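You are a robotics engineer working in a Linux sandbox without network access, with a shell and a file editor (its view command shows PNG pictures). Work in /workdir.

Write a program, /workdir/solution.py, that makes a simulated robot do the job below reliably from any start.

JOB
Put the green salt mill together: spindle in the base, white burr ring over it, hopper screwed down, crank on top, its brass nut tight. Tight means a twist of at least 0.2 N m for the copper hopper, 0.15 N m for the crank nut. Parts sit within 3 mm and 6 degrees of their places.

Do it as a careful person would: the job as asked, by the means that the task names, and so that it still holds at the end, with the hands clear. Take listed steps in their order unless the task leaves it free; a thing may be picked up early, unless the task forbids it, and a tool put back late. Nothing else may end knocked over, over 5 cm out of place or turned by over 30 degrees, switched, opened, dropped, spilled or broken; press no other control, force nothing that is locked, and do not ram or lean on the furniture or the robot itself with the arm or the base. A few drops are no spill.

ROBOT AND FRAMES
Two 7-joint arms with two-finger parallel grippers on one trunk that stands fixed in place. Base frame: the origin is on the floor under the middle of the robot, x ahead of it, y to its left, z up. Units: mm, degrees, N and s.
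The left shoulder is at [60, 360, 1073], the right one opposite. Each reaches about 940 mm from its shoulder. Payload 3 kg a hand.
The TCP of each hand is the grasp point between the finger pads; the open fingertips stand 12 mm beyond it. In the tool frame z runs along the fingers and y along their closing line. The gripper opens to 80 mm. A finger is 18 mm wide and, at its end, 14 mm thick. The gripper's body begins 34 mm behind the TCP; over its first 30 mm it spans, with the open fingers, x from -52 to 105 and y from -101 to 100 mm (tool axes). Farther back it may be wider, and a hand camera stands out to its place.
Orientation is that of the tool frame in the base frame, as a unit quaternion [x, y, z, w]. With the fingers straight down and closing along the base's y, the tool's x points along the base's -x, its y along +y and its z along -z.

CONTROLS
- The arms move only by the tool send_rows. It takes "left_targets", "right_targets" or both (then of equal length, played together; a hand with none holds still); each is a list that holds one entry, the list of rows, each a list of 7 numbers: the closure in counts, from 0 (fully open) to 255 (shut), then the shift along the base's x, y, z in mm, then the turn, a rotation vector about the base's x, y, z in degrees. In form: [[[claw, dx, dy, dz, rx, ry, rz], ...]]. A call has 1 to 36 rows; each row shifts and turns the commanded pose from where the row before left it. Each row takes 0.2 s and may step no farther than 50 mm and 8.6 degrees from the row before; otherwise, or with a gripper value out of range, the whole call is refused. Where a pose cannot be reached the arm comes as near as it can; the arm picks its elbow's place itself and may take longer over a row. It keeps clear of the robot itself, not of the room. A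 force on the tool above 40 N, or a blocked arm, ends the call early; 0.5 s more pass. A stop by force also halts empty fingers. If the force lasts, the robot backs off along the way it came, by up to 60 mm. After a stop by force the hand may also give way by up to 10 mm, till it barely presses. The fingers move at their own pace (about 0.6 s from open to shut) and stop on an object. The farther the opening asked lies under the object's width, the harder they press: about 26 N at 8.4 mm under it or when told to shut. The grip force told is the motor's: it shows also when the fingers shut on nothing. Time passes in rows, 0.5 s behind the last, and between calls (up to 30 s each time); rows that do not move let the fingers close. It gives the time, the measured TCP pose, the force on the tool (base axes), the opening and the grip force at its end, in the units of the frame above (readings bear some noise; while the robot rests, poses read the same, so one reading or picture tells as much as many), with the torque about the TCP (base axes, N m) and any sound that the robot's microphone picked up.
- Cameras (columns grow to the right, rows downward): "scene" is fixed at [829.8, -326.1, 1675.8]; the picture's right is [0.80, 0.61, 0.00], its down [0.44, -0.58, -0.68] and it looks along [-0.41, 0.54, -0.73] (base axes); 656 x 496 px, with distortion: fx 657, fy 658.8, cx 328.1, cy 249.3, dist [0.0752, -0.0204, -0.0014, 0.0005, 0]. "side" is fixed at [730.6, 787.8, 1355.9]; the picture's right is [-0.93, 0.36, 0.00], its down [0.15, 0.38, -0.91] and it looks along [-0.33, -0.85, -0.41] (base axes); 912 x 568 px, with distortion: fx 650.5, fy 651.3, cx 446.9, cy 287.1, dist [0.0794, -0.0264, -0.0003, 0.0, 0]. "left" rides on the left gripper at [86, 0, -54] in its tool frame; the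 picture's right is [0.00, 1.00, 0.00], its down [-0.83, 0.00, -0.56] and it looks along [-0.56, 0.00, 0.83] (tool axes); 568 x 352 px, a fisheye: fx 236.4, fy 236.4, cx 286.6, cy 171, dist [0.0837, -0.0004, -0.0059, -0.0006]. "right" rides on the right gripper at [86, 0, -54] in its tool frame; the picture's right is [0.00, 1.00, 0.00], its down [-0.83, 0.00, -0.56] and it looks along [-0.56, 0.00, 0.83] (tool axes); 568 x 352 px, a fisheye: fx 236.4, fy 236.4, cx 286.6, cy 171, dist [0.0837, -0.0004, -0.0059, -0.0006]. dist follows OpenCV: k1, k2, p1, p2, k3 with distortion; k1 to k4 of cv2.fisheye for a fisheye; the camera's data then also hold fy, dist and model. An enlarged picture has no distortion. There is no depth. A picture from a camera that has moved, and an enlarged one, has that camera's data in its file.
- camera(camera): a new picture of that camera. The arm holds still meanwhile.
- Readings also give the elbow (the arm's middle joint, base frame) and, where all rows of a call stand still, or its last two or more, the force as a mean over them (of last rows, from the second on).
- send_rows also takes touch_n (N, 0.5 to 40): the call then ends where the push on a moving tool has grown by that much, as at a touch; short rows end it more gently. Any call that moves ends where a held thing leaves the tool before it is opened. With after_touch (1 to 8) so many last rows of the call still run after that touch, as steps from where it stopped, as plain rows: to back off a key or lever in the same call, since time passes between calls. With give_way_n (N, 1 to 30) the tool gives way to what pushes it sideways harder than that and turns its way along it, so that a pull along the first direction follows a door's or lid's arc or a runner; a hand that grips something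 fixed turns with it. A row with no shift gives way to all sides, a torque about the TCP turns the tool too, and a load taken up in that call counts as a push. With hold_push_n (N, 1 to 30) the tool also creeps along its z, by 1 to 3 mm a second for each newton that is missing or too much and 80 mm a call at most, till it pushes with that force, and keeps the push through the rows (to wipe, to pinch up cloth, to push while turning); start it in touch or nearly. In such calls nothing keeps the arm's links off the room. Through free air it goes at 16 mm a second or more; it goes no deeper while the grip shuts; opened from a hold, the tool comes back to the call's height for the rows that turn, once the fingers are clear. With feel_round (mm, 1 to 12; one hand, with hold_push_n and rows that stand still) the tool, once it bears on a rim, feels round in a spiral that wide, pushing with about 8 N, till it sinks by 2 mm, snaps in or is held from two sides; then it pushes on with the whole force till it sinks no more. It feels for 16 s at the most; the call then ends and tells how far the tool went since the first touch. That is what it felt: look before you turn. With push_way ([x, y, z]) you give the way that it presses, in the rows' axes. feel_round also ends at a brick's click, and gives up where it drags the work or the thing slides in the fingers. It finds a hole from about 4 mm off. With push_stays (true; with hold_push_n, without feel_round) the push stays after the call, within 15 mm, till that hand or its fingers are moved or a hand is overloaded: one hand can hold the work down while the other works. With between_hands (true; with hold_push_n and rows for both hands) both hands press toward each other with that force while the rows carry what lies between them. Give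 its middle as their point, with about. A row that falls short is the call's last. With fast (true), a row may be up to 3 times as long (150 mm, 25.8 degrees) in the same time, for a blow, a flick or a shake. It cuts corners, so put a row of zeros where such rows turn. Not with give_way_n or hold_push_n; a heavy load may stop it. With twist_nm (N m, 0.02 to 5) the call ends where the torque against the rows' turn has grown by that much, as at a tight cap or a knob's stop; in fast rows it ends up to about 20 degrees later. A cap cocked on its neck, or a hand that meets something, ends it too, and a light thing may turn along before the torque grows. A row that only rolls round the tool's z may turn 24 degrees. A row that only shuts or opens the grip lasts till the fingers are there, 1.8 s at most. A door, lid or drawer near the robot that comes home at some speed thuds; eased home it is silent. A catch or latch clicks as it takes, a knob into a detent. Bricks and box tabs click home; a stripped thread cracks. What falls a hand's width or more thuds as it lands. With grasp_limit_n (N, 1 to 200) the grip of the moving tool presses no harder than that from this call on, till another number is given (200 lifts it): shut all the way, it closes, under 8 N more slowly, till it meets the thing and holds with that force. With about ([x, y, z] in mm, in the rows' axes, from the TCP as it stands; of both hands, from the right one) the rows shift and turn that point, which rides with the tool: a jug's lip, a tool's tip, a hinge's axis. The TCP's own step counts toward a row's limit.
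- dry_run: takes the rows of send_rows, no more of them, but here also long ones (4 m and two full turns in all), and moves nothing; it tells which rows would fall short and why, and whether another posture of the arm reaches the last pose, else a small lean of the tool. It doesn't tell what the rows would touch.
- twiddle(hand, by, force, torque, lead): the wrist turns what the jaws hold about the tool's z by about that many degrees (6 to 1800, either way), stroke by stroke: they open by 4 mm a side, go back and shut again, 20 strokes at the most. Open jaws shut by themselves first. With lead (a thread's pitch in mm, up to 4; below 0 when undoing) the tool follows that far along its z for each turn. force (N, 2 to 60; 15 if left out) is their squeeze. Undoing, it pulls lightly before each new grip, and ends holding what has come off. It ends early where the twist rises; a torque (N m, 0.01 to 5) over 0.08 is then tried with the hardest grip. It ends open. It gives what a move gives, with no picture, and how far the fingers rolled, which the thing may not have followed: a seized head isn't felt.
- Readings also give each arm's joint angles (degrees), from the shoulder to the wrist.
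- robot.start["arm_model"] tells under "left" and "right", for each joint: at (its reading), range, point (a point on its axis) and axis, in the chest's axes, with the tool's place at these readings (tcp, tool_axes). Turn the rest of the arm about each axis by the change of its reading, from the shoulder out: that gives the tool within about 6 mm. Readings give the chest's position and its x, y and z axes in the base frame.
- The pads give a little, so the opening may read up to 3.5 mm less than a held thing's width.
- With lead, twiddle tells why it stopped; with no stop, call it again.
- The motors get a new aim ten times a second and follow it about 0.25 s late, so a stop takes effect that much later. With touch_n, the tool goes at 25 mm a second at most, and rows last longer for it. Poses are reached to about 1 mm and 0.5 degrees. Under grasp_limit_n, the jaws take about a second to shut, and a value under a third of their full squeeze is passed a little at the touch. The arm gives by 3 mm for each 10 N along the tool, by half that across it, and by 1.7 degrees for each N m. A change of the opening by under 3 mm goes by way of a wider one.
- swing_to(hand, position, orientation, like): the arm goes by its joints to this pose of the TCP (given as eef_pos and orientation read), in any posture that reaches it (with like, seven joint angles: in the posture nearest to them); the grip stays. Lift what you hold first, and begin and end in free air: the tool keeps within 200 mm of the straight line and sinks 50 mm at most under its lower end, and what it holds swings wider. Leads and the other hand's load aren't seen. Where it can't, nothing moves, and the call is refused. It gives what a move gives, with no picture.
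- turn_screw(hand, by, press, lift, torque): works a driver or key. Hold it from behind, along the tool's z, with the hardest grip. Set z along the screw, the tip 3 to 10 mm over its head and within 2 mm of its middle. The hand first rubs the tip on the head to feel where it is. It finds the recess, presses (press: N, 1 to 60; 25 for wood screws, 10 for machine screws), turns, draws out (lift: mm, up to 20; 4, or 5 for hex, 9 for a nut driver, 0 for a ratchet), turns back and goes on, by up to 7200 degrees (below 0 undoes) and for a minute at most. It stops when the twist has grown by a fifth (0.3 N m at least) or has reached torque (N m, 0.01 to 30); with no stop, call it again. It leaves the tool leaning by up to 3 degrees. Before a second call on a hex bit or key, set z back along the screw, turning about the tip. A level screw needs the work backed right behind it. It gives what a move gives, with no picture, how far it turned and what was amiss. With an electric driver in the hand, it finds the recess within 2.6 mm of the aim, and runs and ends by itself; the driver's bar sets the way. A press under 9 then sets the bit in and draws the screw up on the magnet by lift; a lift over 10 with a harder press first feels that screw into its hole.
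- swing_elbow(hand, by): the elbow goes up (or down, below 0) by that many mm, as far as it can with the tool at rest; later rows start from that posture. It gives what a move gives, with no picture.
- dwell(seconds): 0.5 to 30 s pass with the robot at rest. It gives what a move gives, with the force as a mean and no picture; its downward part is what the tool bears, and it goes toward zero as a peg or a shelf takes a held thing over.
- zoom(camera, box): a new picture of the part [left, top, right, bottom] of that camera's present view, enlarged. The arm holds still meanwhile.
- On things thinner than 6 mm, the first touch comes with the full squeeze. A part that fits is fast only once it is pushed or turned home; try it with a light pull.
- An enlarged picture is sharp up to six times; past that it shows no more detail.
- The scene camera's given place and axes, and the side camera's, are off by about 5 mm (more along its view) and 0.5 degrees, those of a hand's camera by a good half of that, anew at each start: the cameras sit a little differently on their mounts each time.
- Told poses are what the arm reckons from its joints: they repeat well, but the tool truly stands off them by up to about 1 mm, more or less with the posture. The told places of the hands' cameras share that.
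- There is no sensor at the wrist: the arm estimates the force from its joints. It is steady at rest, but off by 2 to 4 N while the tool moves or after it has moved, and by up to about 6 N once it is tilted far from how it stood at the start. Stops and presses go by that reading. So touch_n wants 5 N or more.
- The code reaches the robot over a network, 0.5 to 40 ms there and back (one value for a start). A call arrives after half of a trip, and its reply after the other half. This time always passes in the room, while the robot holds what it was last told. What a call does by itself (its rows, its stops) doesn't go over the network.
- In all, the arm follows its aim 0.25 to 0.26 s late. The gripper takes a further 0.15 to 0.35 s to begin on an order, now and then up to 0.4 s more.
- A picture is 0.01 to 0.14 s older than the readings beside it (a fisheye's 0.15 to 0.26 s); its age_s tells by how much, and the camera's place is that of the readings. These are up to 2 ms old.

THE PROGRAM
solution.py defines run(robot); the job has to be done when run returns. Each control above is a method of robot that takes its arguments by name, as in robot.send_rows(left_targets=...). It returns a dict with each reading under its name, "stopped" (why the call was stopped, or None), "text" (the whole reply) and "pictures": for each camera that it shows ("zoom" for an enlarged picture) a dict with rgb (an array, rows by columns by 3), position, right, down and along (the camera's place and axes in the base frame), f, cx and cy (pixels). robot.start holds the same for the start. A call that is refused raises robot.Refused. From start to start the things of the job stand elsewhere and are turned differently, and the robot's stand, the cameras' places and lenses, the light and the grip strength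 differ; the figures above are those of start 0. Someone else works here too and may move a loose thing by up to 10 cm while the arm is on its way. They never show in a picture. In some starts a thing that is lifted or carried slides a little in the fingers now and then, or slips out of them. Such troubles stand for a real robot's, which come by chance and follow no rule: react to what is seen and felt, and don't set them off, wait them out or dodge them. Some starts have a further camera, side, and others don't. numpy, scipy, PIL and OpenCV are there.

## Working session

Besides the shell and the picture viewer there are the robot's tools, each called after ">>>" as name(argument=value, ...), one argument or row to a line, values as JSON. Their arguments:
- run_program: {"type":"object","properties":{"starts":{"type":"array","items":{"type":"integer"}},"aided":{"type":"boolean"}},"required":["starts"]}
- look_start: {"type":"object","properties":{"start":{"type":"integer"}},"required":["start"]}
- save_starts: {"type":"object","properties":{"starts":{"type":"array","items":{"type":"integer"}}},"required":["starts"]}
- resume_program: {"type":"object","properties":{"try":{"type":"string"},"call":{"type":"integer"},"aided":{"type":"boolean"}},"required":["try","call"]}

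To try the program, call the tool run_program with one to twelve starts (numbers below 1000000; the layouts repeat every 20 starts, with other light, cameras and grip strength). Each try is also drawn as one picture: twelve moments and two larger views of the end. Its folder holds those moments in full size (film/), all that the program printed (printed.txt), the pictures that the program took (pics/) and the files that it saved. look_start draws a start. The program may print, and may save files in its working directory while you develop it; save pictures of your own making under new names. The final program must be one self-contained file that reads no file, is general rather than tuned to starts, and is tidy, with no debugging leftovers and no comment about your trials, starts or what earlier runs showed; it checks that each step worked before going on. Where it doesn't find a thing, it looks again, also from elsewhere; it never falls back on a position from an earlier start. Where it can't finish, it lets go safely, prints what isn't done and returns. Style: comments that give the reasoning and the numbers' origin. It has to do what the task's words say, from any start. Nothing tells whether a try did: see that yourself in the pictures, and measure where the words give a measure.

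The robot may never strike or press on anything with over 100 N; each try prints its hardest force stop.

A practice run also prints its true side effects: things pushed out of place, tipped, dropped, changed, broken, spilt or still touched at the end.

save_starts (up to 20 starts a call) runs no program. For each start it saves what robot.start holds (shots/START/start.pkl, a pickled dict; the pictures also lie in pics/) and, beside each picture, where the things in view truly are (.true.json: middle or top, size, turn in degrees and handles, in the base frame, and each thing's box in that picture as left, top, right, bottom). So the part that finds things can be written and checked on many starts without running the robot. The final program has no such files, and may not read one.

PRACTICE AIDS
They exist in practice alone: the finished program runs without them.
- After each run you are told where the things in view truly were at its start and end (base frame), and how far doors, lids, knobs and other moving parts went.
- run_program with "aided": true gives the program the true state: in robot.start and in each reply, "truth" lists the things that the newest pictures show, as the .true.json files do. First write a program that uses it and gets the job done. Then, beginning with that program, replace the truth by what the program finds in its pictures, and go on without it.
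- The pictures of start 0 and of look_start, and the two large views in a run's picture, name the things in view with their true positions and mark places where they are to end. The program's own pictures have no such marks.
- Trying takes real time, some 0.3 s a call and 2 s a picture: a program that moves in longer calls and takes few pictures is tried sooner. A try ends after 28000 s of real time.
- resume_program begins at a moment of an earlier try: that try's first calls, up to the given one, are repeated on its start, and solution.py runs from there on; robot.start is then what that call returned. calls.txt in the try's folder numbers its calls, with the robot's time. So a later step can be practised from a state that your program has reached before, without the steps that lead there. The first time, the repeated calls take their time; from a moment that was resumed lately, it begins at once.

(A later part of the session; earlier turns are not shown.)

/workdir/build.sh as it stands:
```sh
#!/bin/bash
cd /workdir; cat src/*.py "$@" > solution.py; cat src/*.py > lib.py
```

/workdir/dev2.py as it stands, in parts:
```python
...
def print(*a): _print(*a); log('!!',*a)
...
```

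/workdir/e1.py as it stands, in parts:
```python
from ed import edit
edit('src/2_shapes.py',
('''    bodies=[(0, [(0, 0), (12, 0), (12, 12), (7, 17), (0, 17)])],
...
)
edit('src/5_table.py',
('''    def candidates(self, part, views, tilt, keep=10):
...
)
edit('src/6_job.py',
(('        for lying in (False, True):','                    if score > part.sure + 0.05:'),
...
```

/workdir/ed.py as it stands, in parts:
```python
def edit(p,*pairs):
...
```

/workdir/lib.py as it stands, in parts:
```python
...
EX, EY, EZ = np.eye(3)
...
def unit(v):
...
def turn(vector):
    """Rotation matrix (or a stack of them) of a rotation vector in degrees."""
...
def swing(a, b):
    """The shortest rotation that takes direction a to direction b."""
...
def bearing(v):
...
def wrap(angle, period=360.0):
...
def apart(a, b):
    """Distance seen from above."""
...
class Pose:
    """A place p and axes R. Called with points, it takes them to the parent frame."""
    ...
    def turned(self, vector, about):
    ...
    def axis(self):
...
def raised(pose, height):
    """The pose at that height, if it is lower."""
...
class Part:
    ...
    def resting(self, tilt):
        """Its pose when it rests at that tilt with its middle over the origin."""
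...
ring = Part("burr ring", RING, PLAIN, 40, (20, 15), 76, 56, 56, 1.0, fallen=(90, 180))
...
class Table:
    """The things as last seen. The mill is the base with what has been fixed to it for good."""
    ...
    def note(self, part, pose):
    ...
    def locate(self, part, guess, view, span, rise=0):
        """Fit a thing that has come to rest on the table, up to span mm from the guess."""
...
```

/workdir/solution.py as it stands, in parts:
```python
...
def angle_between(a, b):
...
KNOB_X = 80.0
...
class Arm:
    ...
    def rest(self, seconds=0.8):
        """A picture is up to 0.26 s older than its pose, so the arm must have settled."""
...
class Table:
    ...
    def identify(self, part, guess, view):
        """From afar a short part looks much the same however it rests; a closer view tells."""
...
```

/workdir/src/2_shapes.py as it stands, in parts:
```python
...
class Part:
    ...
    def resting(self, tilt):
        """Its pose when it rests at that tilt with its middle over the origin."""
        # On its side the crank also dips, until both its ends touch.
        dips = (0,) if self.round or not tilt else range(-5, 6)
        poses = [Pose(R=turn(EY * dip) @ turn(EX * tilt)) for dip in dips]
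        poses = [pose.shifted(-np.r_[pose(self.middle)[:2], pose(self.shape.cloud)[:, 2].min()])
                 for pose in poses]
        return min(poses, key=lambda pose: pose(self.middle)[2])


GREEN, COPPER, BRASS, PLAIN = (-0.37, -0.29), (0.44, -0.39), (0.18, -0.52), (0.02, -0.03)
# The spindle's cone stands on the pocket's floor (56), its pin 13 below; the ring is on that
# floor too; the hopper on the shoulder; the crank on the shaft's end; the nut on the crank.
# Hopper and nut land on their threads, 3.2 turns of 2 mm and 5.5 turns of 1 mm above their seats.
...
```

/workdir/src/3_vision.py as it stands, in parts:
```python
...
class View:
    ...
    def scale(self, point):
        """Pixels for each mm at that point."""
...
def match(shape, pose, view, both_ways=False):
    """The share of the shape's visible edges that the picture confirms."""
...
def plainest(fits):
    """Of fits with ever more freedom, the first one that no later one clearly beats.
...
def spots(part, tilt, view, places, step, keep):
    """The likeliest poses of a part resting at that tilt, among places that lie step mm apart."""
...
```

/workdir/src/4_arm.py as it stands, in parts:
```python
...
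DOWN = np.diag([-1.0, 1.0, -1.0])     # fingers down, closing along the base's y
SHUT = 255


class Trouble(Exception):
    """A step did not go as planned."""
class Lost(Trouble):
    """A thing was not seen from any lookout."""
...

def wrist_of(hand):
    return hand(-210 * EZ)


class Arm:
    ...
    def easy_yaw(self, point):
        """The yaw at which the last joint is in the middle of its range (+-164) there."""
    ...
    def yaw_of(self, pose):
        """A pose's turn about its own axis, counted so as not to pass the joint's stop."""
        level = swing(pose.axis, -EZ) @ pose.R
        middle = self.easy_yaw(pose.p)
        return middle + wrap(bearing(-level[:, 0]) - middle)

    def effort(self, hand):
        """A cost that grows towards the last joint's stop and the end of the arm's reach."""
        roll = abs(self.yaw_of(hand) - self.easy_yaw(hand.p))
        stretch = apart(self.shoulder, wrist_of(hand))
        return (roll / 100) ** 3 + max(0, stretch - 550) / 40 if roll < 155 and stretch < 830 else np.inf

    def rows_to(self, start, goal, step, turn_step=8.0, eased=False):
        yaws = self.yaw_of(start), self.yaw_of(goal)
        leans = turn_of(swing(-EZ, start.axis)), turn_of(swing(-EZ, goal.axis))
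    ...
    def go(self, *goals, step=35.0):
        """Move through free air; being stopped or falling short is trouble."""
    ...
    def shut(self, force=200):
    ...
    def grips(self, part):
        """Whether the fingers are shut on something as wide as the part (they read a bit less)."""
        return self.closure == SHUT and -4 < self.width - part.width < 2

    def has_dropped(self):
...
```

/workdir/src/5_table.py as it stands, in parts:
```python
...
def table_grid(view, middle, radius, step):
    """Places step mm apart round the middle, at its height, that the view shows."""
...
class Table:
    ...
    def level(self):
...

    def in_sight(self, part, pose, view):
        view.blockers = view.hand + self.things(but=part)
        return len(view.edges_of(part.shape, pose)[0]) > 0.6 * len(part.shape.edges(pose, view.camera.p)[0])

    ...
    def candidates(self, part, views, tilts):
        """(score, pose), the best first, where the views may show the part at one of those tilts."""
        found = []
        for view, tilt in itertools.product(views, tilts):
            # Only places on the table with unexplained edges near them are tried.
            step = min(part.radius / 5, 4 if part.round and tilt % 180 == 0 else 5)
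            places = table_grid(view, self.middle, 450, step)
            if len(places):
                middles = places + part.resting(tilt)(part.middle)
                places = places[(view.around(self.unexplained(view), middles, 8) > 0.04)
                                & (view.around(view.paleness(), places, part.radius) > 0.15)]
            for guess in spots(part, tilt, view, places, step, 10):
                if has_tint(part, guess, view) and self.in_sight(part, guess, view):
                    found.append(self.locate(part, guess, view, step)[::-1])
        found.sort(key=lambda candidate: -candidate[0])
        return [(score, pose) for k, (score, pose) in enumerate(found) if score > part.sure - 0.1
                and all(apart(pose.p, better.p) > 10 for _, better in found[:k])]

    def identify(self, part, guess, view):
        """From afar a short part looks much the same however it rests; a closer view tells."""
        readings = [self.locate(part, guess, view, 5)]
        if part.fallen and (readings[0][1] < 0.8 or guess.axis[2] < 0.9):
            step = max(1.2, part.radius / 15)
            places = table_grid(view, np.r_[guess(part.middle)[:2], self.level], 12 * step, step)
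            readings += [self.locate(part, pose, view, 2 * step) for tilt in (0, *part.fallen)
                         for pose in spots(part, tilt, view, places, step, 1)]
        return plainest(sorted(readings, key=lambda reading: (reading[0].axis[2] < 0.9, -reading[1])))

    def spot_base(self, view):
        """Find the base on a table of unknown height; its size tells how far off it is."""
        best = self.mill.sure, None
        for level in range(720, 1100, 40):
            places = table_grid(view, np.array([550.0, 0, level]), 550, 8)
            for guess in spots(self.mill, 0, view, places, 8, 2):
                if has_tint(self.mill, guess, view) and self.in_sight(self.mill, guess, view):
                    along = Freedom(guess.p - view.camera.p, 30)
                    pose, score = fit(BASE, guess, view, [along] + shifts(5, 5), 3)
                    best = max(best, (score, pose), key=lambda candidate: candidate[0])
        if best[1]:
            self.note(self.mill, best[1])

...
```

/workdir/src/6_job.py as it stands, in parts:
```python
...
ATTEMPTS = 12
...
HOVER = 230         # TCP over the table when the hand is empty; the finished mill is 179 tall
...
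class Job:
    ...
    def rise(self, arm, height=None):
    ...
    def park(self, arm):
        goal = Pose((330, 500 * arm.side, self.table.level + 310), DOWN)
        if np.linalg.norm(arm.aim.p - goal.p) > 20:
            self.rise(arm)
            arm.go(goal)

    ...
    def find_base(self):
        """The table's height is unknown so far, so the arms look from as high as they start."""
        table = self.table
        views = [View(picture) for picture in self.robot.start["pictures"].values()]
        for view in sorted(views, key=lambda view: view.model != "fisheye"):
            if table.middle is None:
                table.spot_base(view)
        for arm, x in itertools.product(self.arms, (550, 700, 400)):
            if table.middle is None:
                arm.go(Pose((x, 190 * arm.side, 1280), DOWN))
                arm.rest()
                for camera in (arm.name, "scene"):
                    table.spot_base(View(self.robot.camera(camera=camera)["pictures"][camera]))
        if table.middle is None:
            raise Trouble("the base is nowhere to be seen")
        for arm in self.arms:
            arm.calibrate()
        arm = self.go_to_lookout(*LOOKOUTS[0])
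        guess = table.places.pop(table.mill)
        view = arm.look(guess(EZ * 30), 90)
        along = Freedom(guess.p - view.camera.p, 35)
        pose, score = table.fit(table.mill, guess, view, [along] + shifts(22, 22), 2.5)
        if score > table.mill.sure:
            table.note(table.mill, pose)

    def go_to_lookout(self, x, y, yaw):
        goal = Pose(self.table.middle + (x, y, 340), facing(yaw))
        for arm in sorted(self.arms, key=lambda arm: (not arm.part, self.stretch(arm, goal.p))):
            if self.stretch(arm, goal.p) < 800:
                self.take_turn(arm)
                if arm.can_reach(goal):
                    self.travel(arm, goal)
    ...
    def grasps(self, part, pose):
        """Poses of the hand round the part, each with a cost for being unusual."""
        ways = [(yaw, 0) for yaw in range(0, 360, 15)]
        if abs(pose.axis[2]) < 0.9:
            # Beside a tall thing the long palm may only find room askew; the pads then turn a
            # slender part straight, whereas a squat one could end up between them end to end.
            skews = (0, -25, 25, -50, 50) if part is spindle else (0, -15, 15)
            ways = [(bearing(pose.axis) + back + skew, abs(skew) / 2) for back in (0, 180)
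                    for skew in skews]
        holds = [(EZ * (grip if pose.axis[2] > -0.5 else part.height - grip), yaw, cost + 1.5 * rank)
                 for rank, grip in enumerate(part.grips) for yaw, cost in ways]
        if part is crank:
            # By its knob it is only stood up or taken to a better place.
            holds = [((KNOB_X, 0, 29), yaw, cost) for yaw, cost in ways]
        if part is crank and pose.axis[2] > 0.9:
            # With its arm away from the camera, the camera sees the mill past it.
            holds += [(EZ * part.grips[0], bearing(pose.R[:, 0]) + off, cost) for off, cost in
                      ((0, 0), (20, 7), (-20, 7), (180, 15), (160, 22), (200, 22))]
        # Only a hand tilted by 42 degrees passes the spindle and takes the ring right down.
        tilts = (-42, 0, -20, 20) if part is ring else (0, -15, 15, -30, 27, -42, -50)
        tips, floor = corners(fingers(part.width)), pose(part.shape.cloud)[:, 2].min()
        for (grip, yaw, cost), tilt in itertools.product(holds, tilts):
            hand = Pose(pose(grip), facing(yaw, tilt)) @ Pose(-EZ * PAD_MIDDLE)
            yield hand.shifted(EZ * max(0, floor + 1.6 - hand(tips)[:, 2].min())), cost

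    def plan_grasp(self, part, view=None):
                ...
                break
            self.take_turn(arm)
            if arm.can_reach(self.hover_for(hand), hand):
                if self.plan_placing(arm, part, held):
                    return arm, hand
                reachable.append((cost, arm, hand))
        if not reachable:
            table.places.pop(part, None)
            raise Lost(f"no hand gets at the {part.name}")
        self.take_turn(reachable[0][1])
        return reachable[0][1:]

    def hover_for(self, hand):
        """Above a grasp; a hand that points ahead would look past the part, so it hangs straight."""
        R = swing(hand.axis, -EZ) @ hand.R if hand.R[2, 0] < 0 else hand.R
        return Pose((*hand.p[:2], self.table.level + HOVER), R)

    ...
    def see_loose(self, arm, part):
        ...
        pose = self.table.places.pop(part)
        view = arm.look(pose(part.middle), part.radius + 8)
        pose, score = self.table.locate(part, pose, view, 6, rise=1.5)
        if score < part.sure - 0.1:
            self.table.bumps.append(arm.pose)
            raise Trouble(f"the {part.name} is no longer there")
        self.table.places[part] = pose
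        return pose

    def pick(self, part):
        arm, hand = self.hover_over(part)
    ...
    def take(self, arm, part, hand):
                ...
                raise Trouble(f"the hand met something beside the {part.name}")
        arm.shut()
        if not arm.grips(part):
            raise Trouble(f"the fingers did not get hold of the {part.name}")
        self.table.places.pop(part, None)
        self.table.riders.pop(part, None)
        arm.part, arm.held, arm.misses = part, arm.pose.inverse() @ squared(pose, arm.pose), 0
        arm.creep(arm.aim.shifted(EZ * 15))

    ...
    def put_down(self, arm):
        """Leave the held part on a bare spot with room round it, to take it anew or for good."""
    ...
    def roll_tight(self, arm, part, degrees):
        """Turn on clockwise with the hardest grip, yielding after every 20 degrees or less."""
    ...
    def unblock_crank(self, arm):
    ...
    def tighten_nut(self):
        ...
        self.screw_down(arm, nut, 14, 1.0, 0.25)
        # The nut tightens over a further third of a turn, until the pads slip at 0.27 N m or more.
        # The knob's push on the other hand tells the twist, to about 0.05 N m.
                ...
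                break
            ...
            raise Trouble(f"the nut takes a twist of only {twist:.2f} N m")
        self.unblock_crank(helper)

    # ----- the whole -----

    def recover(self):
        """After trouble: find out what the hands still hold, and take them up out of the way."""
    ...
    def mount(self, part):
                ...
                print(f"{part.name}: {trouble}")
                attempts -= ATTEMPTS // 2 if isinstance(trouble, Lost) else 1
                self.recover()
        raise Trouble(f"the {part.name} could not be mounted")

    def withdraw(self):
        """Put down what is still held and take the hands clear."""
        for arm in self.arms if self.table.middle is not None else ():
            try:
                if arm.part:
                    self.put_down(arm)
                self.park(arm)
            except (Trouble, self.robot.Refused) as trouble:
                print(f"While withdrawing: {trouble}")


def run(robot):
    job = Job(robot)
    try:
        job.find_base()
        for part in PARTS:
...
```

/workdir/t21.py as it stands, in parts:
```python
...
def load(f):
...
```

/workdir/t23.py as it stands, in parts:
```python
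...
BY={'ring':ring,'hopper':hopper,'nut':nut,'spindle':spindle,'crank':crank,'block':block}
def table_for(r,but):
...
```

```bash
cd /workdir && cat > t30.py <<'E'
from t23 import *
def flip(part,p): return p.turned(180*p.R[:,0],p(part.middle))
for f in sorted(glob.glob('runs/05[13]*/see_*.pkl')):
    r=pickle.load(open(f,'rb'))
    if r['method']!='see_loose' or r['args'][0] not in ('burr ring','hopper'): continue
    r=load(f); v=r['view']; part=BY[r['args'][0].split()[-1]]; t=Table(); t.note(t.mill,Pose(r['middle'])); g=Pose(*r['places'][part.name])
    a=t.locate(part,g,v,6,rise=1.5); b=t.locate(part,flip(part,a[0]),v,2,rise=1)
    q=r['truth'].get(part.name.split()[-1],{})
    print(f[5:-4],part.name[-4:],q.get('tilt'),f'{a[1]:.2f} flipped {b[1]:.2f} diff {a[1]-b[1]:.2f}')
for f in sorted(glob.glob('runs/054*/data_*.pkl')):
    r=load(f)
    if r['kind']=='end' or (r['kind']=='close' and r['part']=='ring'):
        v=r['view']; c=np.array(r['truth']['ring']['centre'],float); ax=unit(r['axes']['ring']*(1,1,0)); d=unit(v.camera.p-c)@ax
        t=Table(); t.note(t.mill,Pose(r['middle'])); g=Pose(c*(1,1,0)+EZ*t.level,turn(EZ*(bearing(ax)+90)))@ring.resting(90)
        a=t.locate(ring,g,v,6,rise=1.5); b=t.locate(ring,flip(ring,a[0]),v,2,rise=1)
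        print(r['name'],r['kind'],f'd={d:.2f} sc {v.scale(c):.1f} {a[1]:.2f} flipped {b[1]:.2f} diff {a[1]-b[1]:.2f}')
E
python3 t30.py
```

```text
051_start15/see_006 ring 0 0.86 flipped 0.68 diff 0.17
051_start15/see_011 pper 0 0.87 flipped 0.49 diff 0.38
051_start16/see_006 ring 0 0.81 flipped 0.60 diff 0.21
051_start16/see_011 pper 0 0.79 flipped 0.50 diff 0.29
051_start18/see_006 ring 0 0.79 flipped 0.57 diff 0.23
051_start18/see_011 pper 0 0.09 flipped 0.09 diff 0.01
051_start18/see_012 pper 0 0.84 flipped 0.42 diff 0.42
051_start19/see_006 ring 0 0.05 flipped 0.05 diff -0.00
051_start19/see_007 ring 0 0.90 flipped 0.72 diff 0.18
051_start19/see_008 ring 0 0.91 flipped 0.68 diff 0.23
051_start19/see_013 pper 0 0.87 flipped 0.48 diff 0.39
051_start30/see_006 ring 0 0.87 flipped 0.58 diff 0.30
051_start30/see_011 pper 0 0.84 flipped 0.42 diff 0.42
051_start34/see_006 ring 0 0.88 flipped 0.69 diff 0.19
051_start34/see_011 pper 0 0.89 flipped 0.51 diff 0.38
051_start34/see_012 pper 0 0.88 flipped 0.50 diff 0.38
053_start40/see_006 ring 0 0.91 flipped 0.69 diff 0.23
053_start40/see_011 pper 0 0.87 flipped 0.48 diff 0.40
053_start41/see_006 ring 0 0.85 flipped 0.62 diff 0.23
053_start41/see_011 pper 0 0.85 flipped 0.47 diff 0.38
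053_start42/see_009 ring 0 0.86 flipped 0.65 diff 0.21
053_start42/see_014 pper 0 0.89 flipped 0.48 diff 0.41
053_start43/see_006 ring 0 0.86 flipped 0.66 diff 0.20
053_start43/see_011 pper 0 0.84 flipped 0.47 diff 0.37
053_start43/see_012 pper 91 0.90 flipped 0.50 diff 0.40
053_start44/see_006 ring 0 0.83 flipped 0.65 diff 0.18
053_start45/see_006 ring 0 0.87 flipped 0.64 diff 0.22
053_start45/see_011 pper 0 0.84 flipped 0.49 diff 0.35
053_start46/see_006 ring 0 0.84 flipped 0.64 diff 0.20
053_start46/see_011 pper 0 0.85 flipped 0.46 diff 0.39
053_start46/see_012 pper 91 0.50 flipped 0.91 diff -0.40
053_start46/see_013 pper 91 0.48 flipped 0.90 diff -0.42
053_start46/see_014 pper 91 0.48 flipped 0.90 diff -0.42
053_start46/see_015 pper 91 0.48 flipped 0.90 diff -0.42
053_start46/see_016 pper 91 0.46 flipped 0.91 diff -0.45
053_start46/see_017 pper 91 0.48 flipped 0.90 diff -0.43
053_start46/see_018 pper 91 0.46 flipped 0.91 diff -0.45
053_start46/see_019 pper 91 0.46 flipped 0.91 diff -0.45
053_start46/see_020 pper 91 0.50 flipped 0.90 diff -0.40
053_start46/see_021 pper 91 0.46 flipped 0.91 diff -0.45
053_start46/see_022 pper 91 0.46 flipped 0.91 diff -0.45
053_start47/see_006 ring 0 0.92 flipped 0.70 diff 0.22
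053_start47/see_007 ring 0 0.93 flipped 0.70 diff 0.23
053_start47/see_012 pper 0 0.90 flipped 0.59 diff 0.30
053_start48/see_006 ring 0 0.77 flipped 0.59 diff 0.18
053_start48/see_011 pper 0 0.84 flipped 0.45 diff 0.39
053_start52/see_006 ring 0 0.86 flipped 0.66 diff 0.21
053_start52/see_011 pper 0 0.12 flipped 0.11 diff 0.01
053_start52/see_012 pper 0 0.85 flipped 0.50 diff 0.35
053_start54/see_006 ring 0 0.87 flipped 0.67 diff 0.20
053_start54/see_011 pper 0 0.87 flipped 0.44 diff 0.43
053_start57/see_009 ring 0 0.94 flipped 0.71 diff 0.23
053_start57/see_014 pper 0 0.87 flipped 0.51 diff 0.36
054/16:003 close d=0.64 sc 3.6 0.77 flipped 0.72 diff 0.05
054/16:008 close d=0.33 sc 3.7 0.74 flipped 0.71 diff 0.03
054/16:013 close d=0.47 sc 2.5 0.77 flipped 0.73 diff 0.04
054/16:017 close d=-0.30 sc 4.0 0.68 flipped 0.64 diff 0.04
054/16:019 close d=-0.05 sc 4.0 0.66 flipped 0.67 diff -0.01
054/16:021 close d=0.27 sc 4.0 0.72 flipped 0.69 diff 0.03
054/16:022 end d=-0.33 sc 8.4 0.61 flipped 0.54 diff 0.08
054/16:023 end d=-0.10 sc 8.1 0.67 flipped 0.63 diff 0.04
054/16:024 end d=0.33 sc 8.4 0.68 flipped 0.57 diff 0.11
054/16:025 end d=0.10 sc 8.0 0.64 flipped 0.63 diff 0.01
054/40:003 close d=0.29 sc 3.7 0.72 flipped 0.71 diff 0.01
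054/40:008 close d=0.28 sc 3.7 0.80 flipped 0.77 diff 0.02
054/40:013 close d=0.60 sc 2.5 0.79 flipped 0.79 diff -0.00
054/40:017 close d=-0.09 sc 4.0 0.72 flipped 0.73 diff -0.00
054/40:019 close d=-0.30 sc 4.0 0.80 flipped 0.78 diff 0.02
054/40:021 close d=-0.12 sc 4.0 0.70 flipped 0.71 diff -0.01
054/40:022 end d=-0.32 sc 8.6 0.77 flipped 0.73 diff 0.04
054/40:023 end d=-0.09 sc 8.0 0.75 flipped 0.73 diff 0.02
054/40:024 end d=0.33 sc 8.6 0.83 flipped 0.76 diff 0.07
054/40:025 end d=0.09 sc 8.1 0.75 flipped 0.77 diff -0.02
054/43:003 close d=0.33 sc 4.1 0.78 flipped 0.75 diff 0.03
054/43:008 close d=-0.05 sc 3.6 0.66 flipped 0.68 diff -0.01
054/43:013 close d=-0.05 sc 3.7 0.70 flipped 0.71 diff -0.01
054/43:017 close d=0.27 sc 4.0 0.78 flipped 0.76 diff 0.02
054/43:019 close d=0.22 sc 4.0 0.76 flipped 0.73 diff 0.03
054/43:021 close d=-0.12 sc 4.0 0.67 flipped 0.68 diff -0.01
054/43:022 end d=-0.33 sc 8.4 0.57 flipped 0.54 diff 0.03
054/43:023 end d=-0.10 sc 8.1 0.73 flipped 0.70 diff 0.03
054/43:024 end d=0.33 sc 8.4 0.78 flipped 0.69 diff 0.09
054/43:025 end d=0.11 sc 8.2 0.75 flipped 0.74 diff 0.01
```

```bash
cd /workdir && for s in 15 41 46; do echo == $s; grep -v "fit#" runs/054_start$s/log.txt | tail -n 9 | cut -c1-330; tail -n 3 runs/054_start$s/printed.txt | cut -c1-200; done
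```

```text
== 15
    truth [('hopper', [508.0, -146.0, 970.0], -7.0, 0)]
    held [15.5, -0.4, 62.5] ax[-14.9, 0.4] down yaw-75.8
  HELD hopper true-est [0.2, -0.0, 0.4] true-prior [0.6, -0.2, 0.5] tilt true 0 est 0.2
    [231.8] right send_rows {'touch_n': 8} -> [603.6, -148.9, 1031.9] yaw 210 tilt 60 w=54.9 gf=26.5 F=[-0.2, -2.0, -1.4] Tz=0.16 | 
    [233.1] right send_rows {'touch_n': 8} -> [604.4, -149.2, 1025.4] yaw 210 tilt 59 w=54.9 gf=26.5 F=[-0.4, -1.1, -0.1] Tz=-0.06 | 
!! the hopper met something on its way down
[233.1 cpu 66] recover
[239.5 cpu 66] pick hopper
[239.5 cpu 66] plan_grasp hopper
    return self.places.get(part) or Pose(self.middle) @ self.riders[part]
                                                        ~~~~~~~~~~~^^^^^^
KeyError: <<run_path>.Part object at 0x7f84da984690>
== 41
[144.3 cpu 38] see_held right
    truth [('hopper', [595.0, -69.0, 970.0], 46.0, 0)]
    held [15.7, -0.1, 62.2] ax[-15.1, 0.0] down yaw-122.3
  HELD hopper true-est [0.1, 0.0, 0.3] true-prior [0.2, -0.0, 0.3] tilt true 0 est 0.3
    [161.2] right send_rows {'touch_n': 10} -> [494.6, 364.7, 1131.0] yaw 180 tilt 60 w=55.6 gf=22.0 F=[-0.9, 2.0, -0.9] Tz=-0.35 | 
    [168.9] right send_rows {'touch_n': 8} -> [494.0, 364.8, 1023.0] yaw 180 tilt 60 w=55.6 gf=22.3 F=[-0.6, 0.5, -0.2] Tz=-0.14 | 
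    [174.2] right send_rows {'touch_n': 8} -> [494.0, 365.0, 951.8] yaw 180 tilt 60 w=55.1 gf=21.1 F=[-1.4, 1.6, 2.5] Tz=-0.28 | 
!! the right arm fell short of its goal
[179.0 cpu 39] recover
  File "solution.py", line 828, in go
    raise Trouble(f"the {self.name} arm fell short of its goal")
<run_path>.Trouble: the right arm fell short of its goal
== 46
    truth [('nut', [463.0, -181.0, 941.0], -124.0, 0)]
    held [2.8, 0.2, 15.0] ax[-15.0, 0.2] down yaw-65.4
  HELD nut true-est [0.1, -0.8, 0.0] true-prior [0.2, -0.7, -0.3] tilt true 0 est 0.2
    [239.1] right send_rows {'touch_n': 8} -> [416.9, -103.3, 1011.7] yaw 210 tilt 50 w=22.7 gf=23.7 F=[0.3, 1.5, -2.6] Tz=0.07 | 
    [244.5] right send_rows {'touch_n': 8} -> [416.7, -103.2, 974.0] yaw 210 tilt 48 w=22.7 gf=24.1 F=[0.8, 1.6, -3.4] Tz=0.16 | 
!! the nut met something on its way down
[244.5 cpu 48] recover
[253.9 cpu 48] pick nut
[253.9 cpu 48] plan_grasp nut
    return self.places.get(part) or Pose(self.middle) @ self.riders[part]
                                                        ~~~~~~~~~~~^^^^^^
KeyError: <<run_path>.Part object at 0x7fc56af0bbb0>
```

```bash
cd /workdir && grep -h PUSH runs/05[13]*/log.txt | cut -c1-150; grep -h "takes a twist" runs/05*/printed.txt; python3 - <<'E'
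from ed import edit
edit('src/4_arm.py',
('''        return self.closure == SHUT and -4 < self.width - part.width < 2''','''        return self.closure == SHUT and -4 < self.width - part.width < 3.5'''),
('''        """A cost that grows towards the last joint's stop and the end of the arm's reach."""
        roll = abs(self.yaw_of(hand) - self.easy_yaw(hand.p))
        stretch = apart(self.shoulder, wrist_of(hand))
        return (roll / 100) ** 3 + max(0, stretch - 550) / 40 if roll < 155 and stretch < 830 else np.inf
''','''        """A cost that grows towards the last joint's stop and the end of the arm's reach."""
        roll = abs(self.yaw_of(hand) - self.easy_yaw(hand.p))
        stretch = apart(self.shoulder, wrist_of(hand))
        if roll > 155 or stretch > 830 or apart(wrist_of(hand), PARK * (1, -self.side)) < 280:
            return np.inf
        return (roll / 100) ** 3 + max(0, stretch - 550) / 40
'''),
('''SHUT = 255
''','''SHUT = 255
PARK = np.array([330, 500])           # where the left hand waits; the right one opposite
'''),
('''def wrist_of(hand):''','''def straightened(hand):
    return Pose(hand.p, swing(hand.axis, -EZ) @ hand.R)


def wrist_of(hand):'''),
('''        level = swing(pose.axis, -EZ) @ pose.R
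        middle = self.easy_yaw(pose.p)
        return middle + wrap(bearing(-level[:, 0]) - middle)''','''        middle = self.easy_yaw(pose.p)
        return middle + wrap(bearing(-straightened(pose).R[:, 0]) - middle)'''))
edit('src/2_shapes.py',
('''        return min(poses, key=lambda pose: pose(self.middle)[2])
''','''        return min(poses, key=lambda pose: pose(self.middle)[2])

    def reversed(self, pose):
        """The same place, end for end."""
        return pose.turned(180 * pose.R[:, 0], pose(self.middle))
'''))
edit('src/5_table.py',
('''    def in_sight(self''','''    def recognise(self, part, guess, view, span):
        """The same, for a thing that may not be there at all."""
        pose, _ = self.locate(part, guess, view, span)
        return pose, match(part.shape, pose, view, both_ways=True)

    def in_sight(self'''),
('found.append(self.locate(part, guess, view, step)[::-1])','found.append(self.recognise(part, guess, view, step)[::-1])'),
(('        readings = [self.locate(part, guess, view, 5)]','    def spot_base'),'''        readings = [self.recognise(part, guess, view, 5)]
        if part.fallen and (readings[0][1] < 0.8 or guess.axis[2] < 0.9):
            step = max(1.2, part.radius / 15)
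            places = table_grid(view, np.r_[guess(part.middle)[:2], self.level], 12 * step, step)
            readings += [self.recognise(part, pose, view, 2 * step) for tilt in (0, *part.fallen)
                         for pose in spots(part, tilt, view, places, step, 1)]
            best, _ = max(readings, key=lambda reading: reading[1])
            readings.append(self.recognise(part, part.reversed(best), view, 4))
        return plainest(sorted(readings, key=lambda reading: (reading[0].axis[2] < 0.9, -reading[1])))

'''))
edit('src/6_job.py',
('''        goal = Pose((330, 500 * arm.side, self.table.level + 310), DOWN)''','''        goal = Pose((*PARK * (1, arm.side), self.table.level + 310), DOWN)'''),
('''        # Only a hand tilted by 42 degrees passes the spindle and takes the ring right down.
        tilts = (-42, 0, -20, 20) if part is ring else (0, -15, 15, -30, 27, -42, -50)
''','''        tilts = (0, -15, 15, -30, 27, -42, -50)
        if part is ring:
            # Only a hand tilted by 42 degrees passes the spindle and takes the ring right down.
            # If it lies, the camera must look into it: only the bore tells its ends apart.
            tilts = (-42, 0, -20, 20) if abs(pose.axis[2]) > 0.9 else (0, -15, 15, 27)
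'''),
('''            raise Lost(f"no hand gets at the {part.name}")''','''            raise Trouble(f"no hand gets at the {part.name}")'''),
('''        R = swing(hand.axis, -EZ) @ hand.R if hand.R[2, 0] < 0 else hand.R
        return Pose((*hand.p[:2], self.table.level + HOVER), R)''','''        hand = Pose((*hand.p[:2], self.table.level + HOVER), hand.R)
        return straightened(hand) if hand.R[2, 0] < 0 else hand'''),
('''        pose, score = self.table.locate(part, pose, view, 6, rise=1.5)
        if score < part.sure - 0.1:
''','''        pose, score = self.table.locate(part, pose, view, 6, rise=1.5)
        if 180 in part.fallen:
            other_way, other_score = self.table.locate(part, part.reversed(pose), view, 3, rise=1)
            if other_score > max(score, part.sure):
                self.table.places[part] = other_way
                raise Trouble(f"the {part.name} rests the other way round")
        if score < part.sure - 0.1:
'''),
('''        arm.shut()
        if not arm.grips(part):
            raise Trouble(f"the fingers did not get hold of the {part.name}")
        self.table.places.pop(part, None)
        self.table.riders.pop(part, None)
''','''        arm.shut()
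        self.table.places.pop(part, None)
        if not arm.grips(part):
            self.table.bumps.append(hand)
            raise Trouble(f"the fingers did not get hold of the {part.name}")
        self.table.riders.pop(part, None)
'''),
('''        for arm in self.arms:
            self.rise(arm)

    def mount(self, part):
        attempts = ATTEMPTS
        while attempts > 0:
            try:
''','''        for arm in self.arms:
            try:
                self.rise(arm)
            except Trouble:
                if arm.has_dropped():
                    raise
                # A tilted hand may not get as high as one that hangs straight.
                arm.go(raised(straightened(arm.pose), self.table.level + HOVER), step=10)

    def mount(self, part):
        attempts = ATTEMPTS
        while attempts > 0:
            try:
                if attempts < ATTEMPTS:
                    self.recover()
'''),
('''                attempts -= ATTEMPTS // 2 if isinstance(trouble, Lost) else 1
                self.recover()
''','''                attempts -= ATTEMPTS // 2 if isinstance(trouble, Lost) else 1
'''),
(('    def withdraw(self):','def run(robot)'),'''    def withdraw(self):
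        """Put down what is still held and take the hands clear."""
        for _ in range(3) if self.table.middle is not None else ():
            try:
                self.recover()
                for arm in sorted(self.arms, key=lambda arm: not arm.part):
                    if arm.part:
                        self.put_down(arm)
                    self.park(arm)
                return
            except (Trouble, self.robot.Refused) as trouble:
                print(f"While withdrawing: {trouble}")


'''))
E
```

```text
  PUSH [2.9, 3.5, 2.9, 4.3, 2.0, 3.3, 4.4, 1.4, 3.7, 3.9, 1.1, 2.4]
  PUSH [1.0, 1.4, 0.6, 2.0, 0.7, 2.0, 1.8, 1.1, 2.0, 1.3, 2.2, 3.4]
  PUSH [0.7, 2.2, 2.2, -0.9, 1.9, 2.1, -0.1, 1.6, 4.0, 0.9, 2.7, 3.8]
  PUSH [4.6, 4.8, 4.9, 5.7, 3.9, 6.5, 2.6, 4.5, 4.6, 2.5, 3.7, 3.5]
  PUSH [3.2, 4.0, 3.8, 1.1, 3.3, 3.2, 2.0, 4.0, 2.7, 2.1, 4.8, 3.2]
  PUSH [3.5, 4.6, 5.3, 0.5, 3.8, 5.6, 0.9, 3.0, 5.0, -0.1, 2.7, 4.6]
  PUSH [3.0, 4.3, 3.4, 3.4, 1.9, 5.4, 4.4, 2.7, 4.8, 3.4, 1.3, 3.9]
  PUSH [2.5, 0.6, 2.9, 3.5, 1.5, 2.3, 1.8, 2.0, 4.1, 1.4, 1.9, 2.9]
  PUSH [3.6, 4.2, 4.6, 4.8, 3.1, 4.3, 4.5, 2.0, 3.5, 5.5, 2.6, 2.6]
  PUSH [3.8, 4.2, 4.7, 4.6, 1.6, 2.5, 6.1, 0.6, 3.2, 6.4, 1.7, 3.8]
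  PUSH [1.8, 1.8, 1.4, 0.7, 2.1, 1.1, 2.1, 1.1, -0.2, 0.9, 1.9, 0.3]
  PUSH [2.0, 2.3, 0.7, 0.6, 0.9, -0.7, 1.1, 1.4, 0.1, 1.9, 1.6, 0.4]
  PUSH [2.5, 2.7, 0.8, 1.3, 1.8, -0.1, 1.1, 1.5, 0.7, 1.3, 1.5, -0.1]
  PUSH [2.6, 2.1, 1.6, 3.1, 3.0, 1.1, 3.3, 2.3, 1.5, 3.1, 1.1, 1.0]
  PUSH [3.8, 4.0, 4.7, 2.1, 1.9, 3.6, 2.1, 1.1, 3.9, 2.1, 1.9, 3.8]
  PUSH [1.0, 2.1, 1.2, 1.8, -0.5, 1.0, 1.7, 0.2, 0.9, 1.6, 0.4, 1.8]
  PUSH [2.4, 1.4, 3.3, 1.5, 0.9, 2.3, 1.8, 1.1, 2.2, 1.7, 0.3, 1.8]
  PUSH [1.2, 1.5, 3.2, 1.1, 1.5, 3.4, -0.2, 0.3, 2.6, 0.1, 1.5, 2.9]
  PUSH [4.1, 4.6, 4.5, 2.8, 3.6, 1.2, 2.5, 3.4, 2.5, 3.7, 4.3, 2.1]
  PUSH [3.3, 2.6, 4.1, 2.1, 4.9, 2.7, 5.9, 1.7, 3.9, 3.5, 2.0, 4.5]
  PUSH [1.2, 3.5, 1.5, 3.8, 0.3, 2.7, 2.2, 0.6, 2.1, 4.2, 0.6, 2.5]
  PUSH [1.4, 0.1, 1.0, 2.4, 0.2, 1.7, 1.5, 0.5, 1.2, 0.9, -0.0, 0.8]
  PUSH [1.4, 1.2, 3.1, 1.0, 2.0, 2.9, 0.7, 1.3, 2.9, 0.8, 2.5, 3.1]
nut: the nut takes a twist of only 0.05 N m
```

```bash
cd /workdir && for d in runs/05[13]_*; do g=$(grep -m1 -o "gf=[0-9]*\.[0-9]" <(grep grasp_limit $d/log.txt)); echo "$d $g $(grep -c PUSH $d/log.txt) $(grep "torque': 0.25" $d/log.txt | tail -1 | sed 's/.*|//' | cut -c1-220)"; done; grep -A12 -n "torque': 0.25" runs/053_start41/log.txt | tail -40 | cut -c1-250
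```

```text
runs/051_start15 gf=27.8 1  fingers rolled: 580.0 / strokes: 6 / stopped: the twist at the wrist rose to the torque asked for
runs/051_start16 gf=30.7 2  fingers rolled: 910.0 / strokes: 6
runs/051_start18 gf=33.2 1  fingers rolled: 749.0 / strokes: 7 / stopped: the twist at the wrist rose to the torque asked for
runs/051_start19 gf=43.2 1  stops so far: 1, the hardest at 40 N / fingers rolled: 551.0 / strokes: 7 / stopped: the twist at the wrist rose to the torque asked for
runs/051_start30 gf=38.0 1  fingers rolled: 396.0 / strokes: 5 / stopped: the twist at the wrist rose to the torque asked for
runs/051_start34 gf=33.7 0 
runs/053_start40 gf=36.1 1  fingers rolled: 757.0 / strokes: 7 / stopped: the twist at the wrist rose to the torque asked for
runs/053_start41 gf=21.9 1  fingers rolled: 320.0 / strokes: 4 / stopped: it turns too hard, or the strokes slip, at about 0.21 N m
runs/053_start42 gf=39.6 1  fingers rolled: 338.0 / strokes: 4 / stopped: the twist at the wrist rose to the torque asked for
runs/053_start43 gf=41.2 1  fingers rolled: 639.0 / strokes: 6 / stopped: the twist at the wrist rose to the torque asked for
runs/053_start44 gf=40.0 0 
runs/053_start45 gf=20.9 4  fingers rolled: 920.0 / strokes: 6
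runs/053_start46 gf=24.0 0 
runs/053_start47 gf=34.2 1  fingers rolled: 613.0 / strokes: 7 / stopped: the twist at the wrist rose to the torque asked for
runs/053_start48 gf=25.3 3  fingers rolled: 440.0 / strokes: 5 / stopped: the twist at the wrist rose to the torque asked for
runs/053_start52 gf=29.9 1  fingers rolled: 500.0 / strokes: 5 / stopped: it turns too hard, or the strokes slip, at about 0.23 N m
runs/053_start54 gf=33.1 1  fingers rolled: 317.0 / strokes: 4 / stopped: the twist at the wrist rose to the torque asked for
runs/053_start57 gf=21.8 3  fingers rolled: 451.0 / strokes: 5 / stopped: the twist at the wrist rose to the torque asked for
278:    [701.1] left twiddle {'hand': 'left', 'by': 1080, 'force': 15, 'torque': 0.25, 'lead': 1.0} -> [570.4, 63.8, 1085.2] yaw -220 tilt 1 w=36.9 gf=0.1 F=[-1.1, -2.5, -0.2] Tz=-0.06 | fingers rolled: 1040.0 / strokes: 7
279-    truth [('spindle', [570.0, 63.0, 1019.0], 107.0, 1), ('crank', [583.0, 22.0, 1073.0], -73.0, 7), ('nut', [570.0, 62.0, 1080.0], 158.0, 1)]
280-    fit#99 see_rider NUT [570.2, 63.0, 1071.4] ax[0.0, 0.0] up yaw0.0 s=0.72 moved [-0.2, -0.3, -2.3]
281-    [703.4] left send_rows {'touch_n': 10} -> [570.1, 63.9, 1085.1] yaw -220 tilt 0 w=36.9 gf=0.0 F=[-1.8, -0.4, -0.5] Tz=0.11 | 
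282:    [769.5] left twiddle {'hand': 'left', 'by': 1080, 'force': 15, 'torque': 0.25, 'lead': 1.0} -> [570.5, 63.3, 1082.7] yaw -221 tilt 1 w=36.9 gf=0.1 F=[0.0, 0.7, 0.8] Tz=0.01 | fingers rolled: 900.0 / strokes: 6
283-    truth [('crank', [583.0, 23.0, 1075.0], -72.0, 4), ('nut', [570.0, 63.0, 1078.0], -24.0, 1)]
284-    fit#100 see_rider NUT [570.5, 63.0, 1068.9] ax[0.0, 0.0] up yaw0.0 s=0.73 moved [0.1, -0.3, -4.8]
285-    [771.8] left send_rows {'touch_n': 10} -> [570.5, 63.3, 1082.7] yaw -221 tilt 0 w=36.9 gf=0.1 F=[-0.1, -0.3, -0.2] Tz=0.07 | 
286:    [810.1] left twiddle {'hand': 'left', 'by': 1080, 'force': 15, 'torque': 0.25, 'lead': 1.0} -> [570.6, 63.6, 1081.5] yaw -198 tilt 0 w=36.9 gf=0.0 F=[-1.2, -1.6, -0.3] Tz=-0.05 | fingers rolled: 320.0 / strokes: 4 / stopped: it turns too hard
287-    truth [('crank', [583.0, 24.0, 1077.0], -72.0, 1), ('nut', [570.0, 63.0, 1077.0], -31.0, 1)]
288-    fit#101 see_rider NUT [570.5, 63.1, 1068.1] ax[0.0, 0.0] up yaw0.0 s=0.78 moved [0.1, -0.2, -5.6]
289-    [820.3] left send_rows {'grasp_limit_n': 200} -> [570.7, 63.9, 1081.6] yaw 45 tilt 0 w=22.9 gf=22.3 F=[-1.7, -1.5, -0.6] Tz=0.03 | 
290-  PUSH [2.5, 0.6, 2.9, 3.5, 1.5, 2.3, 1.8, 2.0, 4.1, 1.4, 1.9, 2.9]
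291-[847.6 cpu 103] check_seat nut
292-    truth [('spindle', [570.0, 63.0, 1019.0], 100.0, 0), ('crank', [583.0, 24.0, 1077.0], -72.0, 0), ('nut', [570.0, 63.0, 1077.0], -56.0, 0)]
293-    fit#102 see_mill MILL [569.6, 63.3, 917.7] ax[0.0, 0.0] up yaw0.0 s=0.70 moved [-0.8, 0.0, -0.2]
294-    fit#103 see_rider NUT [570.0, 62.5, 1068.1] ax[0.0, 0.0] up yaw0.0 s=0.83 moved [0.3, -0.8, -5.4]
295-!! The mill is together.
```

```bash
cd /workdir && python3 - <<'E'
from ed import edit
edit('src/6_job.py',
(('        # The nut tightens over a further third','        self.unblock_crank(helper)\n\n    # ----- the whole'),'''        # The nut tightens over a further third of a turn, until the pads slip at 0.2 N m or more.
        # The knob's push on the other hand peaks at each slip and tells that twist to 0.05 N m.
        for _ in range(3):
            pushes = [helper.force @ push for _ in self.roll_tight(arm, nut, 240)]
            arm.rest(2)
            twist = (np.mean(sorted(pushes)[-3:]) - helper.force @ push) * KNOB_X / 1000
            if twist > 0.2:
                break
        if twist < 0.12:
            raise Trouble(f"the nut takes a twist of only {twist:.2f} N m")
'''))
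E
./build.sh dev2.py res.py; python3 -c "import ast;ast.parse(open('solution.py').read())"; grep -n -B3 -A3 "slipped" runs/053_start44/log.txt | cut -c1-220; grep -n -B2 -A3 "slipped" runs/053_start46/log.txt | cut -c1-220; cat > t31.py <<'E'
from t23 import *
for f in sorted(glob.glob('runs/054*/data_*.pkl')):
    r=load(f)
    if r['kind']!='close': continue
    k=r['part']; part=BY[k]; q=r['truth'][k]; c=np.array(q['centre'],float); v=r['view']
    if c[2]<900: continue
    t=table_for(r,k); t0=time.time()
    g=Pose(c*(1,1,0)+EZ*t.level+(3,-2,0))@part.resting(0)
    p,s=t.identify(part,g,v); ax=unit(r['axes'][k]*(1,1,0))
    print(r['name'],k,f"true tilt {q['tilt']} est {angle_between(p.axis,EZ):.0f} s={s:.2f} d={apart(p(part.middle),c):.1f} axis {p.axis@ax:.2f}",f'{time.time()-t0:.1f}s',flush=True)
E
python3 t31.py
```

```text
74-    [156.3] right send_rows {'touch_n': 10} -> [497.5, -11.6, 954.5] yaw 180 tilt 42 w=38.4 gf=39.8 F=[-1.7, -1.0, -2.9] Tz=-0.02 | 
75-[156.3 cpu 33] insert right
76-    [159.8] right send_rows {} -> [497.2, -11.7, 1017.0] yaw 180 tilt 42 w=0.0 gf=30.7 F=[-1.4, -2.0, -1.7] Tz=0.16 | stopped in row 15 (right hand): the held thing left the tool; the commanded pose is now the measure
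77:!! burr ring: the burr ring slipped out of the fingers
78-[159.8 cpu 33] recover
79-[166.3 cpu 33] pick burr ring
80-[166.3 cpu 33] plan_grasp burr ring
109-[220.9 cpu 39] insert right
110-    [227.0] right send_rows {} -> [488.3, -102.0, 1126.4] yaw 75 tilt 0 w=0.0 gf=17.9 F=[1.3, 1.5, 0.1] Tz=-0.01 | heard: thud / stopped in row 28 (right hand): the held thing left the tool; the commanded pose is now
111:!! hopper: the hopper slipped out of the fingers
112-[227.0 cpu 39] recover
113-[232.1 cpu 39] pick hopper
114-[232.1 cpu 39] plan_grasp hopper
054/16:003 ring true tilt 90 est 90 s=0.76 d=3.4 axis 1.00 1.7s
054/16:004 hopper true tilt 91 est 90 s=0.80 d=1.4 axis 1.00 2.3s
054/16:005 nut true tilt 90 est 90 s=0.79 d=3.5 axis 1.00 1.3s
054/16:008 ring true tilt 90 est 90 s=0.74 d=2.5 axis 1.00 1.8s
054/16:009 hopper true tilt 91 est 90 s=0.75 d=2.6 axis 1.00 2.3s
054/16:010 nut true tilt 90 est 90 s=0.79 d=2.1 axis 1.00 1.3s
054/16:013 ring true tilt 90 est 90 s=0.75 d=2.9 axis 1.00 1.6s
054/16:014 hopper true tilt 91 est 90 s=0.71 d=0.8 axis 1.00 2.1s
054/16:015 nut true tilt 90 est 90 s=0.71 d=4.0 axis 1.00 1.2s
054/16:017 ring true tilt 90 est 90 s=0.68 d=0.3 axis 1.00 1.6s
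054/16:019 ring true tilt 90 est 90 s=0.66 d=0.5 axis -1.00 1.6s
054/16:021 ring true tilt 90 est 90 s=0.71 d=1.0 axis 1.00 1.5s
054/16:027 hopper true tilt 91 est 90 s=0.75 d=0.6 axis 1.00 2.3s
054/16:029 hopper true tilt 91 est 90 s=0.76 d=0.4 axis 1.00 2.2s
054/16:031 hopper true tilt 91 est 90 s=0.80 d=0.3 axis 1.00 2.3s
054/16:033 nut true tilt 90 est 90 s=0.72 d=0.9 axis 1.00 1.3s
054/16:035 nut true tilt 90 est 90 s=0.73 d=0.2 axis 1.00 1.3s
054/16:037 nut true tilt 90 est 90 s=0.72 d=0.3 axis 1.00 1.3s
054/40:003 ring true tilt 90 est 90 s=0.71 d=1.9 axis 1.00 1.7s
054/40:004 hopper true tilt 91 est 90 s=0.87 d=1.7 axis 1.00 2.2s
054/40:005 nut true tilt 180 est 180 s=0.86 d=2.4 axis 0.00 1.3s
054/40:008 ring true tilt 90 est 90 s=0.79 d=1.0 axis 1.00 1.8s
054/40:009 hopper true tilt 91 est 90 s=0.77 d=1.5 axis 1.00 2.3s
054/40:010 nut true tilt 180 est 180 s=0.79 d=1.0 axis 0.00 1.3s
054/40:013 ring true tilt 90 est 90 s=0.80 d=2.7 axis 1.00 1.7s
054/40:014 hopper true tilt 91 est 90 s=0.71 d=0.3 axis 1.00 2.1s
054/40:015 nut true tilt 180 est 180 s=0.87 d=2.6 axis 0.00 1.3s
054/40:017 ring true tilt 90 est 90 s=0.72 d=0.7 axis 1.00 1.7s
054/40:019 ring true tilt 90 est 90 s=0.79 d=0.6 axis 1.00 1.7s
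054/40:021 ring true tilt 90 est 90 s=0.66 d=0.1 axis 1.00 1.6s
054/40:027 hopper true tilt 91 est 90 s=0.86 d=0.3 axis 1.00 2.1s
054/40:029 hopper true tilt 91 est 90 s=0.91 d=0.7 axis 1.00 2.2s
054/40:031 hopper true tilt 91 est 90 s=0.59 d=15.9 axis 1.00 2.2s
054/40:033 nut true tilt 180 est 180 s=0.81 d=0.5 axis -0.00 1.2s
054/40:035 nut true tilt 180 est 180 s=0.86 d=0.4 axis -0.00 1.3s
054/40:037 nut true tilt 180 est 180 s=0.86 d=0.1 axis 0.00 1.3s
054/43:003 ring true tilt 90 est 90 s=0.76 d=1.4 axis 1.00 1.6s
054/43:005 nut true tilt 90 est 90 s=0.71 d=1.4 axis 1.00 1.3s
054/43:008 ring true tilt 90 est 90 s=0.67 d=4.3 axis -1.00 1.6s
054/43:010 nut true tilt 90 est 90 s=0.72 d=3.3 axis 1.00 1.2s
054/43:013 ring true tilt 90 est 90 s=0.69 d=1.0 axis -1.00 1.5s
054/43:015 nut true tilt 90 est 90 s=0.76 d=1.5 axis 1.00 1.2s
054/43:017 ring true tilt 90 est 90 s=0.77 d=0.6 axis 1.00 1.5s
054/43:019 ring true tilt 90 est 90 s=0.74 d=1.1 axis 1.00 1.7s
054/43:021 ring true tilt 90 est 90 s=0.66 d=1.1 axis -1.00 1.6s
054/43:033 nut true tilt 90 est 90 s=0.66 d=2.5 axis 1.00 1.3s
054/43:035 nut true tilt 90 est 90 s=0.64 d=1.5 axis 1.00 1.3s
054/43:037 nut true tilt 90 est 90 s=0.68 d=1.7 axis 1.00 1.3s
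```

```bash
cd /workdir && sed -i 's/for pose in spots(part, tilt, view, places, step, 1)\]/for pose in spots(part, tilt, view, places, step, 2)]/' src/5_table.py && ./build.sh dev2.py res.py; grep -E " (159|160|161|162|163|164|165|166)\.[0-9]" runs/053_start44/calls.txt | cut -c1-100; echo; grep -E " (227|228|229|23[0-2])\.[0-9]" runs/053_start46/calls.txt | cut -c1-100; head -3 runs/053_start46/calls.txt
```

```text
100 159.8 s send_rows
101 161.1 s dwell
102 162.4 s dwell
103 163.8 s send_rows
104 166.3 s send_rows

141 227.0 s send_rows
142 228.3 s dwell
143 229.7 s dwell
144 230.8 s send_rows
145 232.1 s send_rows
146 232.7 s dry_run
147 232.8 s dry_run
1 4.6 s send_rows
2 6.0 s dwell
3 6.0 s zoom
```

>>> resume_program(
  try="053_start44",
  call=104,
  aided=true,
)

```text
start 44: the program ran to its end; ended at 1372 s after 516 calls; force stops 0; side effects: none; picture: runs/055_start44/film.png
truly, at the start (base frame, mm): salt mill base middle [618.0, -67.0, 953.0], turned -85.0 degrees; burr spindle middle [618.0, 145.0, 976.0], turned -21.0 degrees; burr ring middle [500.0, -11.0, 929.0], turned -110.0 degrees; mill crank middle [545.0, 90.0, 937.0], turned -71.0 degrees; copper hopper middle [615.0, -228.0, 955.0], turned 115.0 degrees; crank nut middle [537.0, -188.0, 926.0], turned -43.0 degrees; spindle block middle [647.0, 75.0, 928.0], turned -90.0 degrees; cooling rack middle [855.0, 290.0, 927.0], turned -90.0 degrees
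truly, at the end (base frame, mm): salt mill base middle [618.0, -67.0, 953.0], turned -99.0 degrees; burr spindle middle [618.0, -67.0, 1019.0], turned -17.0 degrees; burr ring middle [617.0, -67.0, 985.0], turned 155.0 degrees; mill crank middle [603.0, -28.0, 1077.0], turned 111.0 degrees; copper hopper middle [618.0, -67.0, 1015.0], turned 35.0 degrees; crank nut middle [618.0, -66.0, 1077.0], turned -106.0 degrees
truly, parts that move: end drawer slides from 0 (shut) to 400 (open) mm: 0 at the start, 0 to 0 on the way, 0 at the end; linen drawer slides from 0 (shut) to 400 (open) mm: 0 at the start, 0 to 0 on the way, 0 at the end
burr ring: the burr ring cannot be made out in the hand
burr ring: the burr ring cannot be made out in the hand
crank: the crank is no longer there
crank: the crank slipped out of the fingers
crank: as it is held, the crank cannot be brought to the mill
crank: the crank slipped out of the fingers
The mill is together.
```

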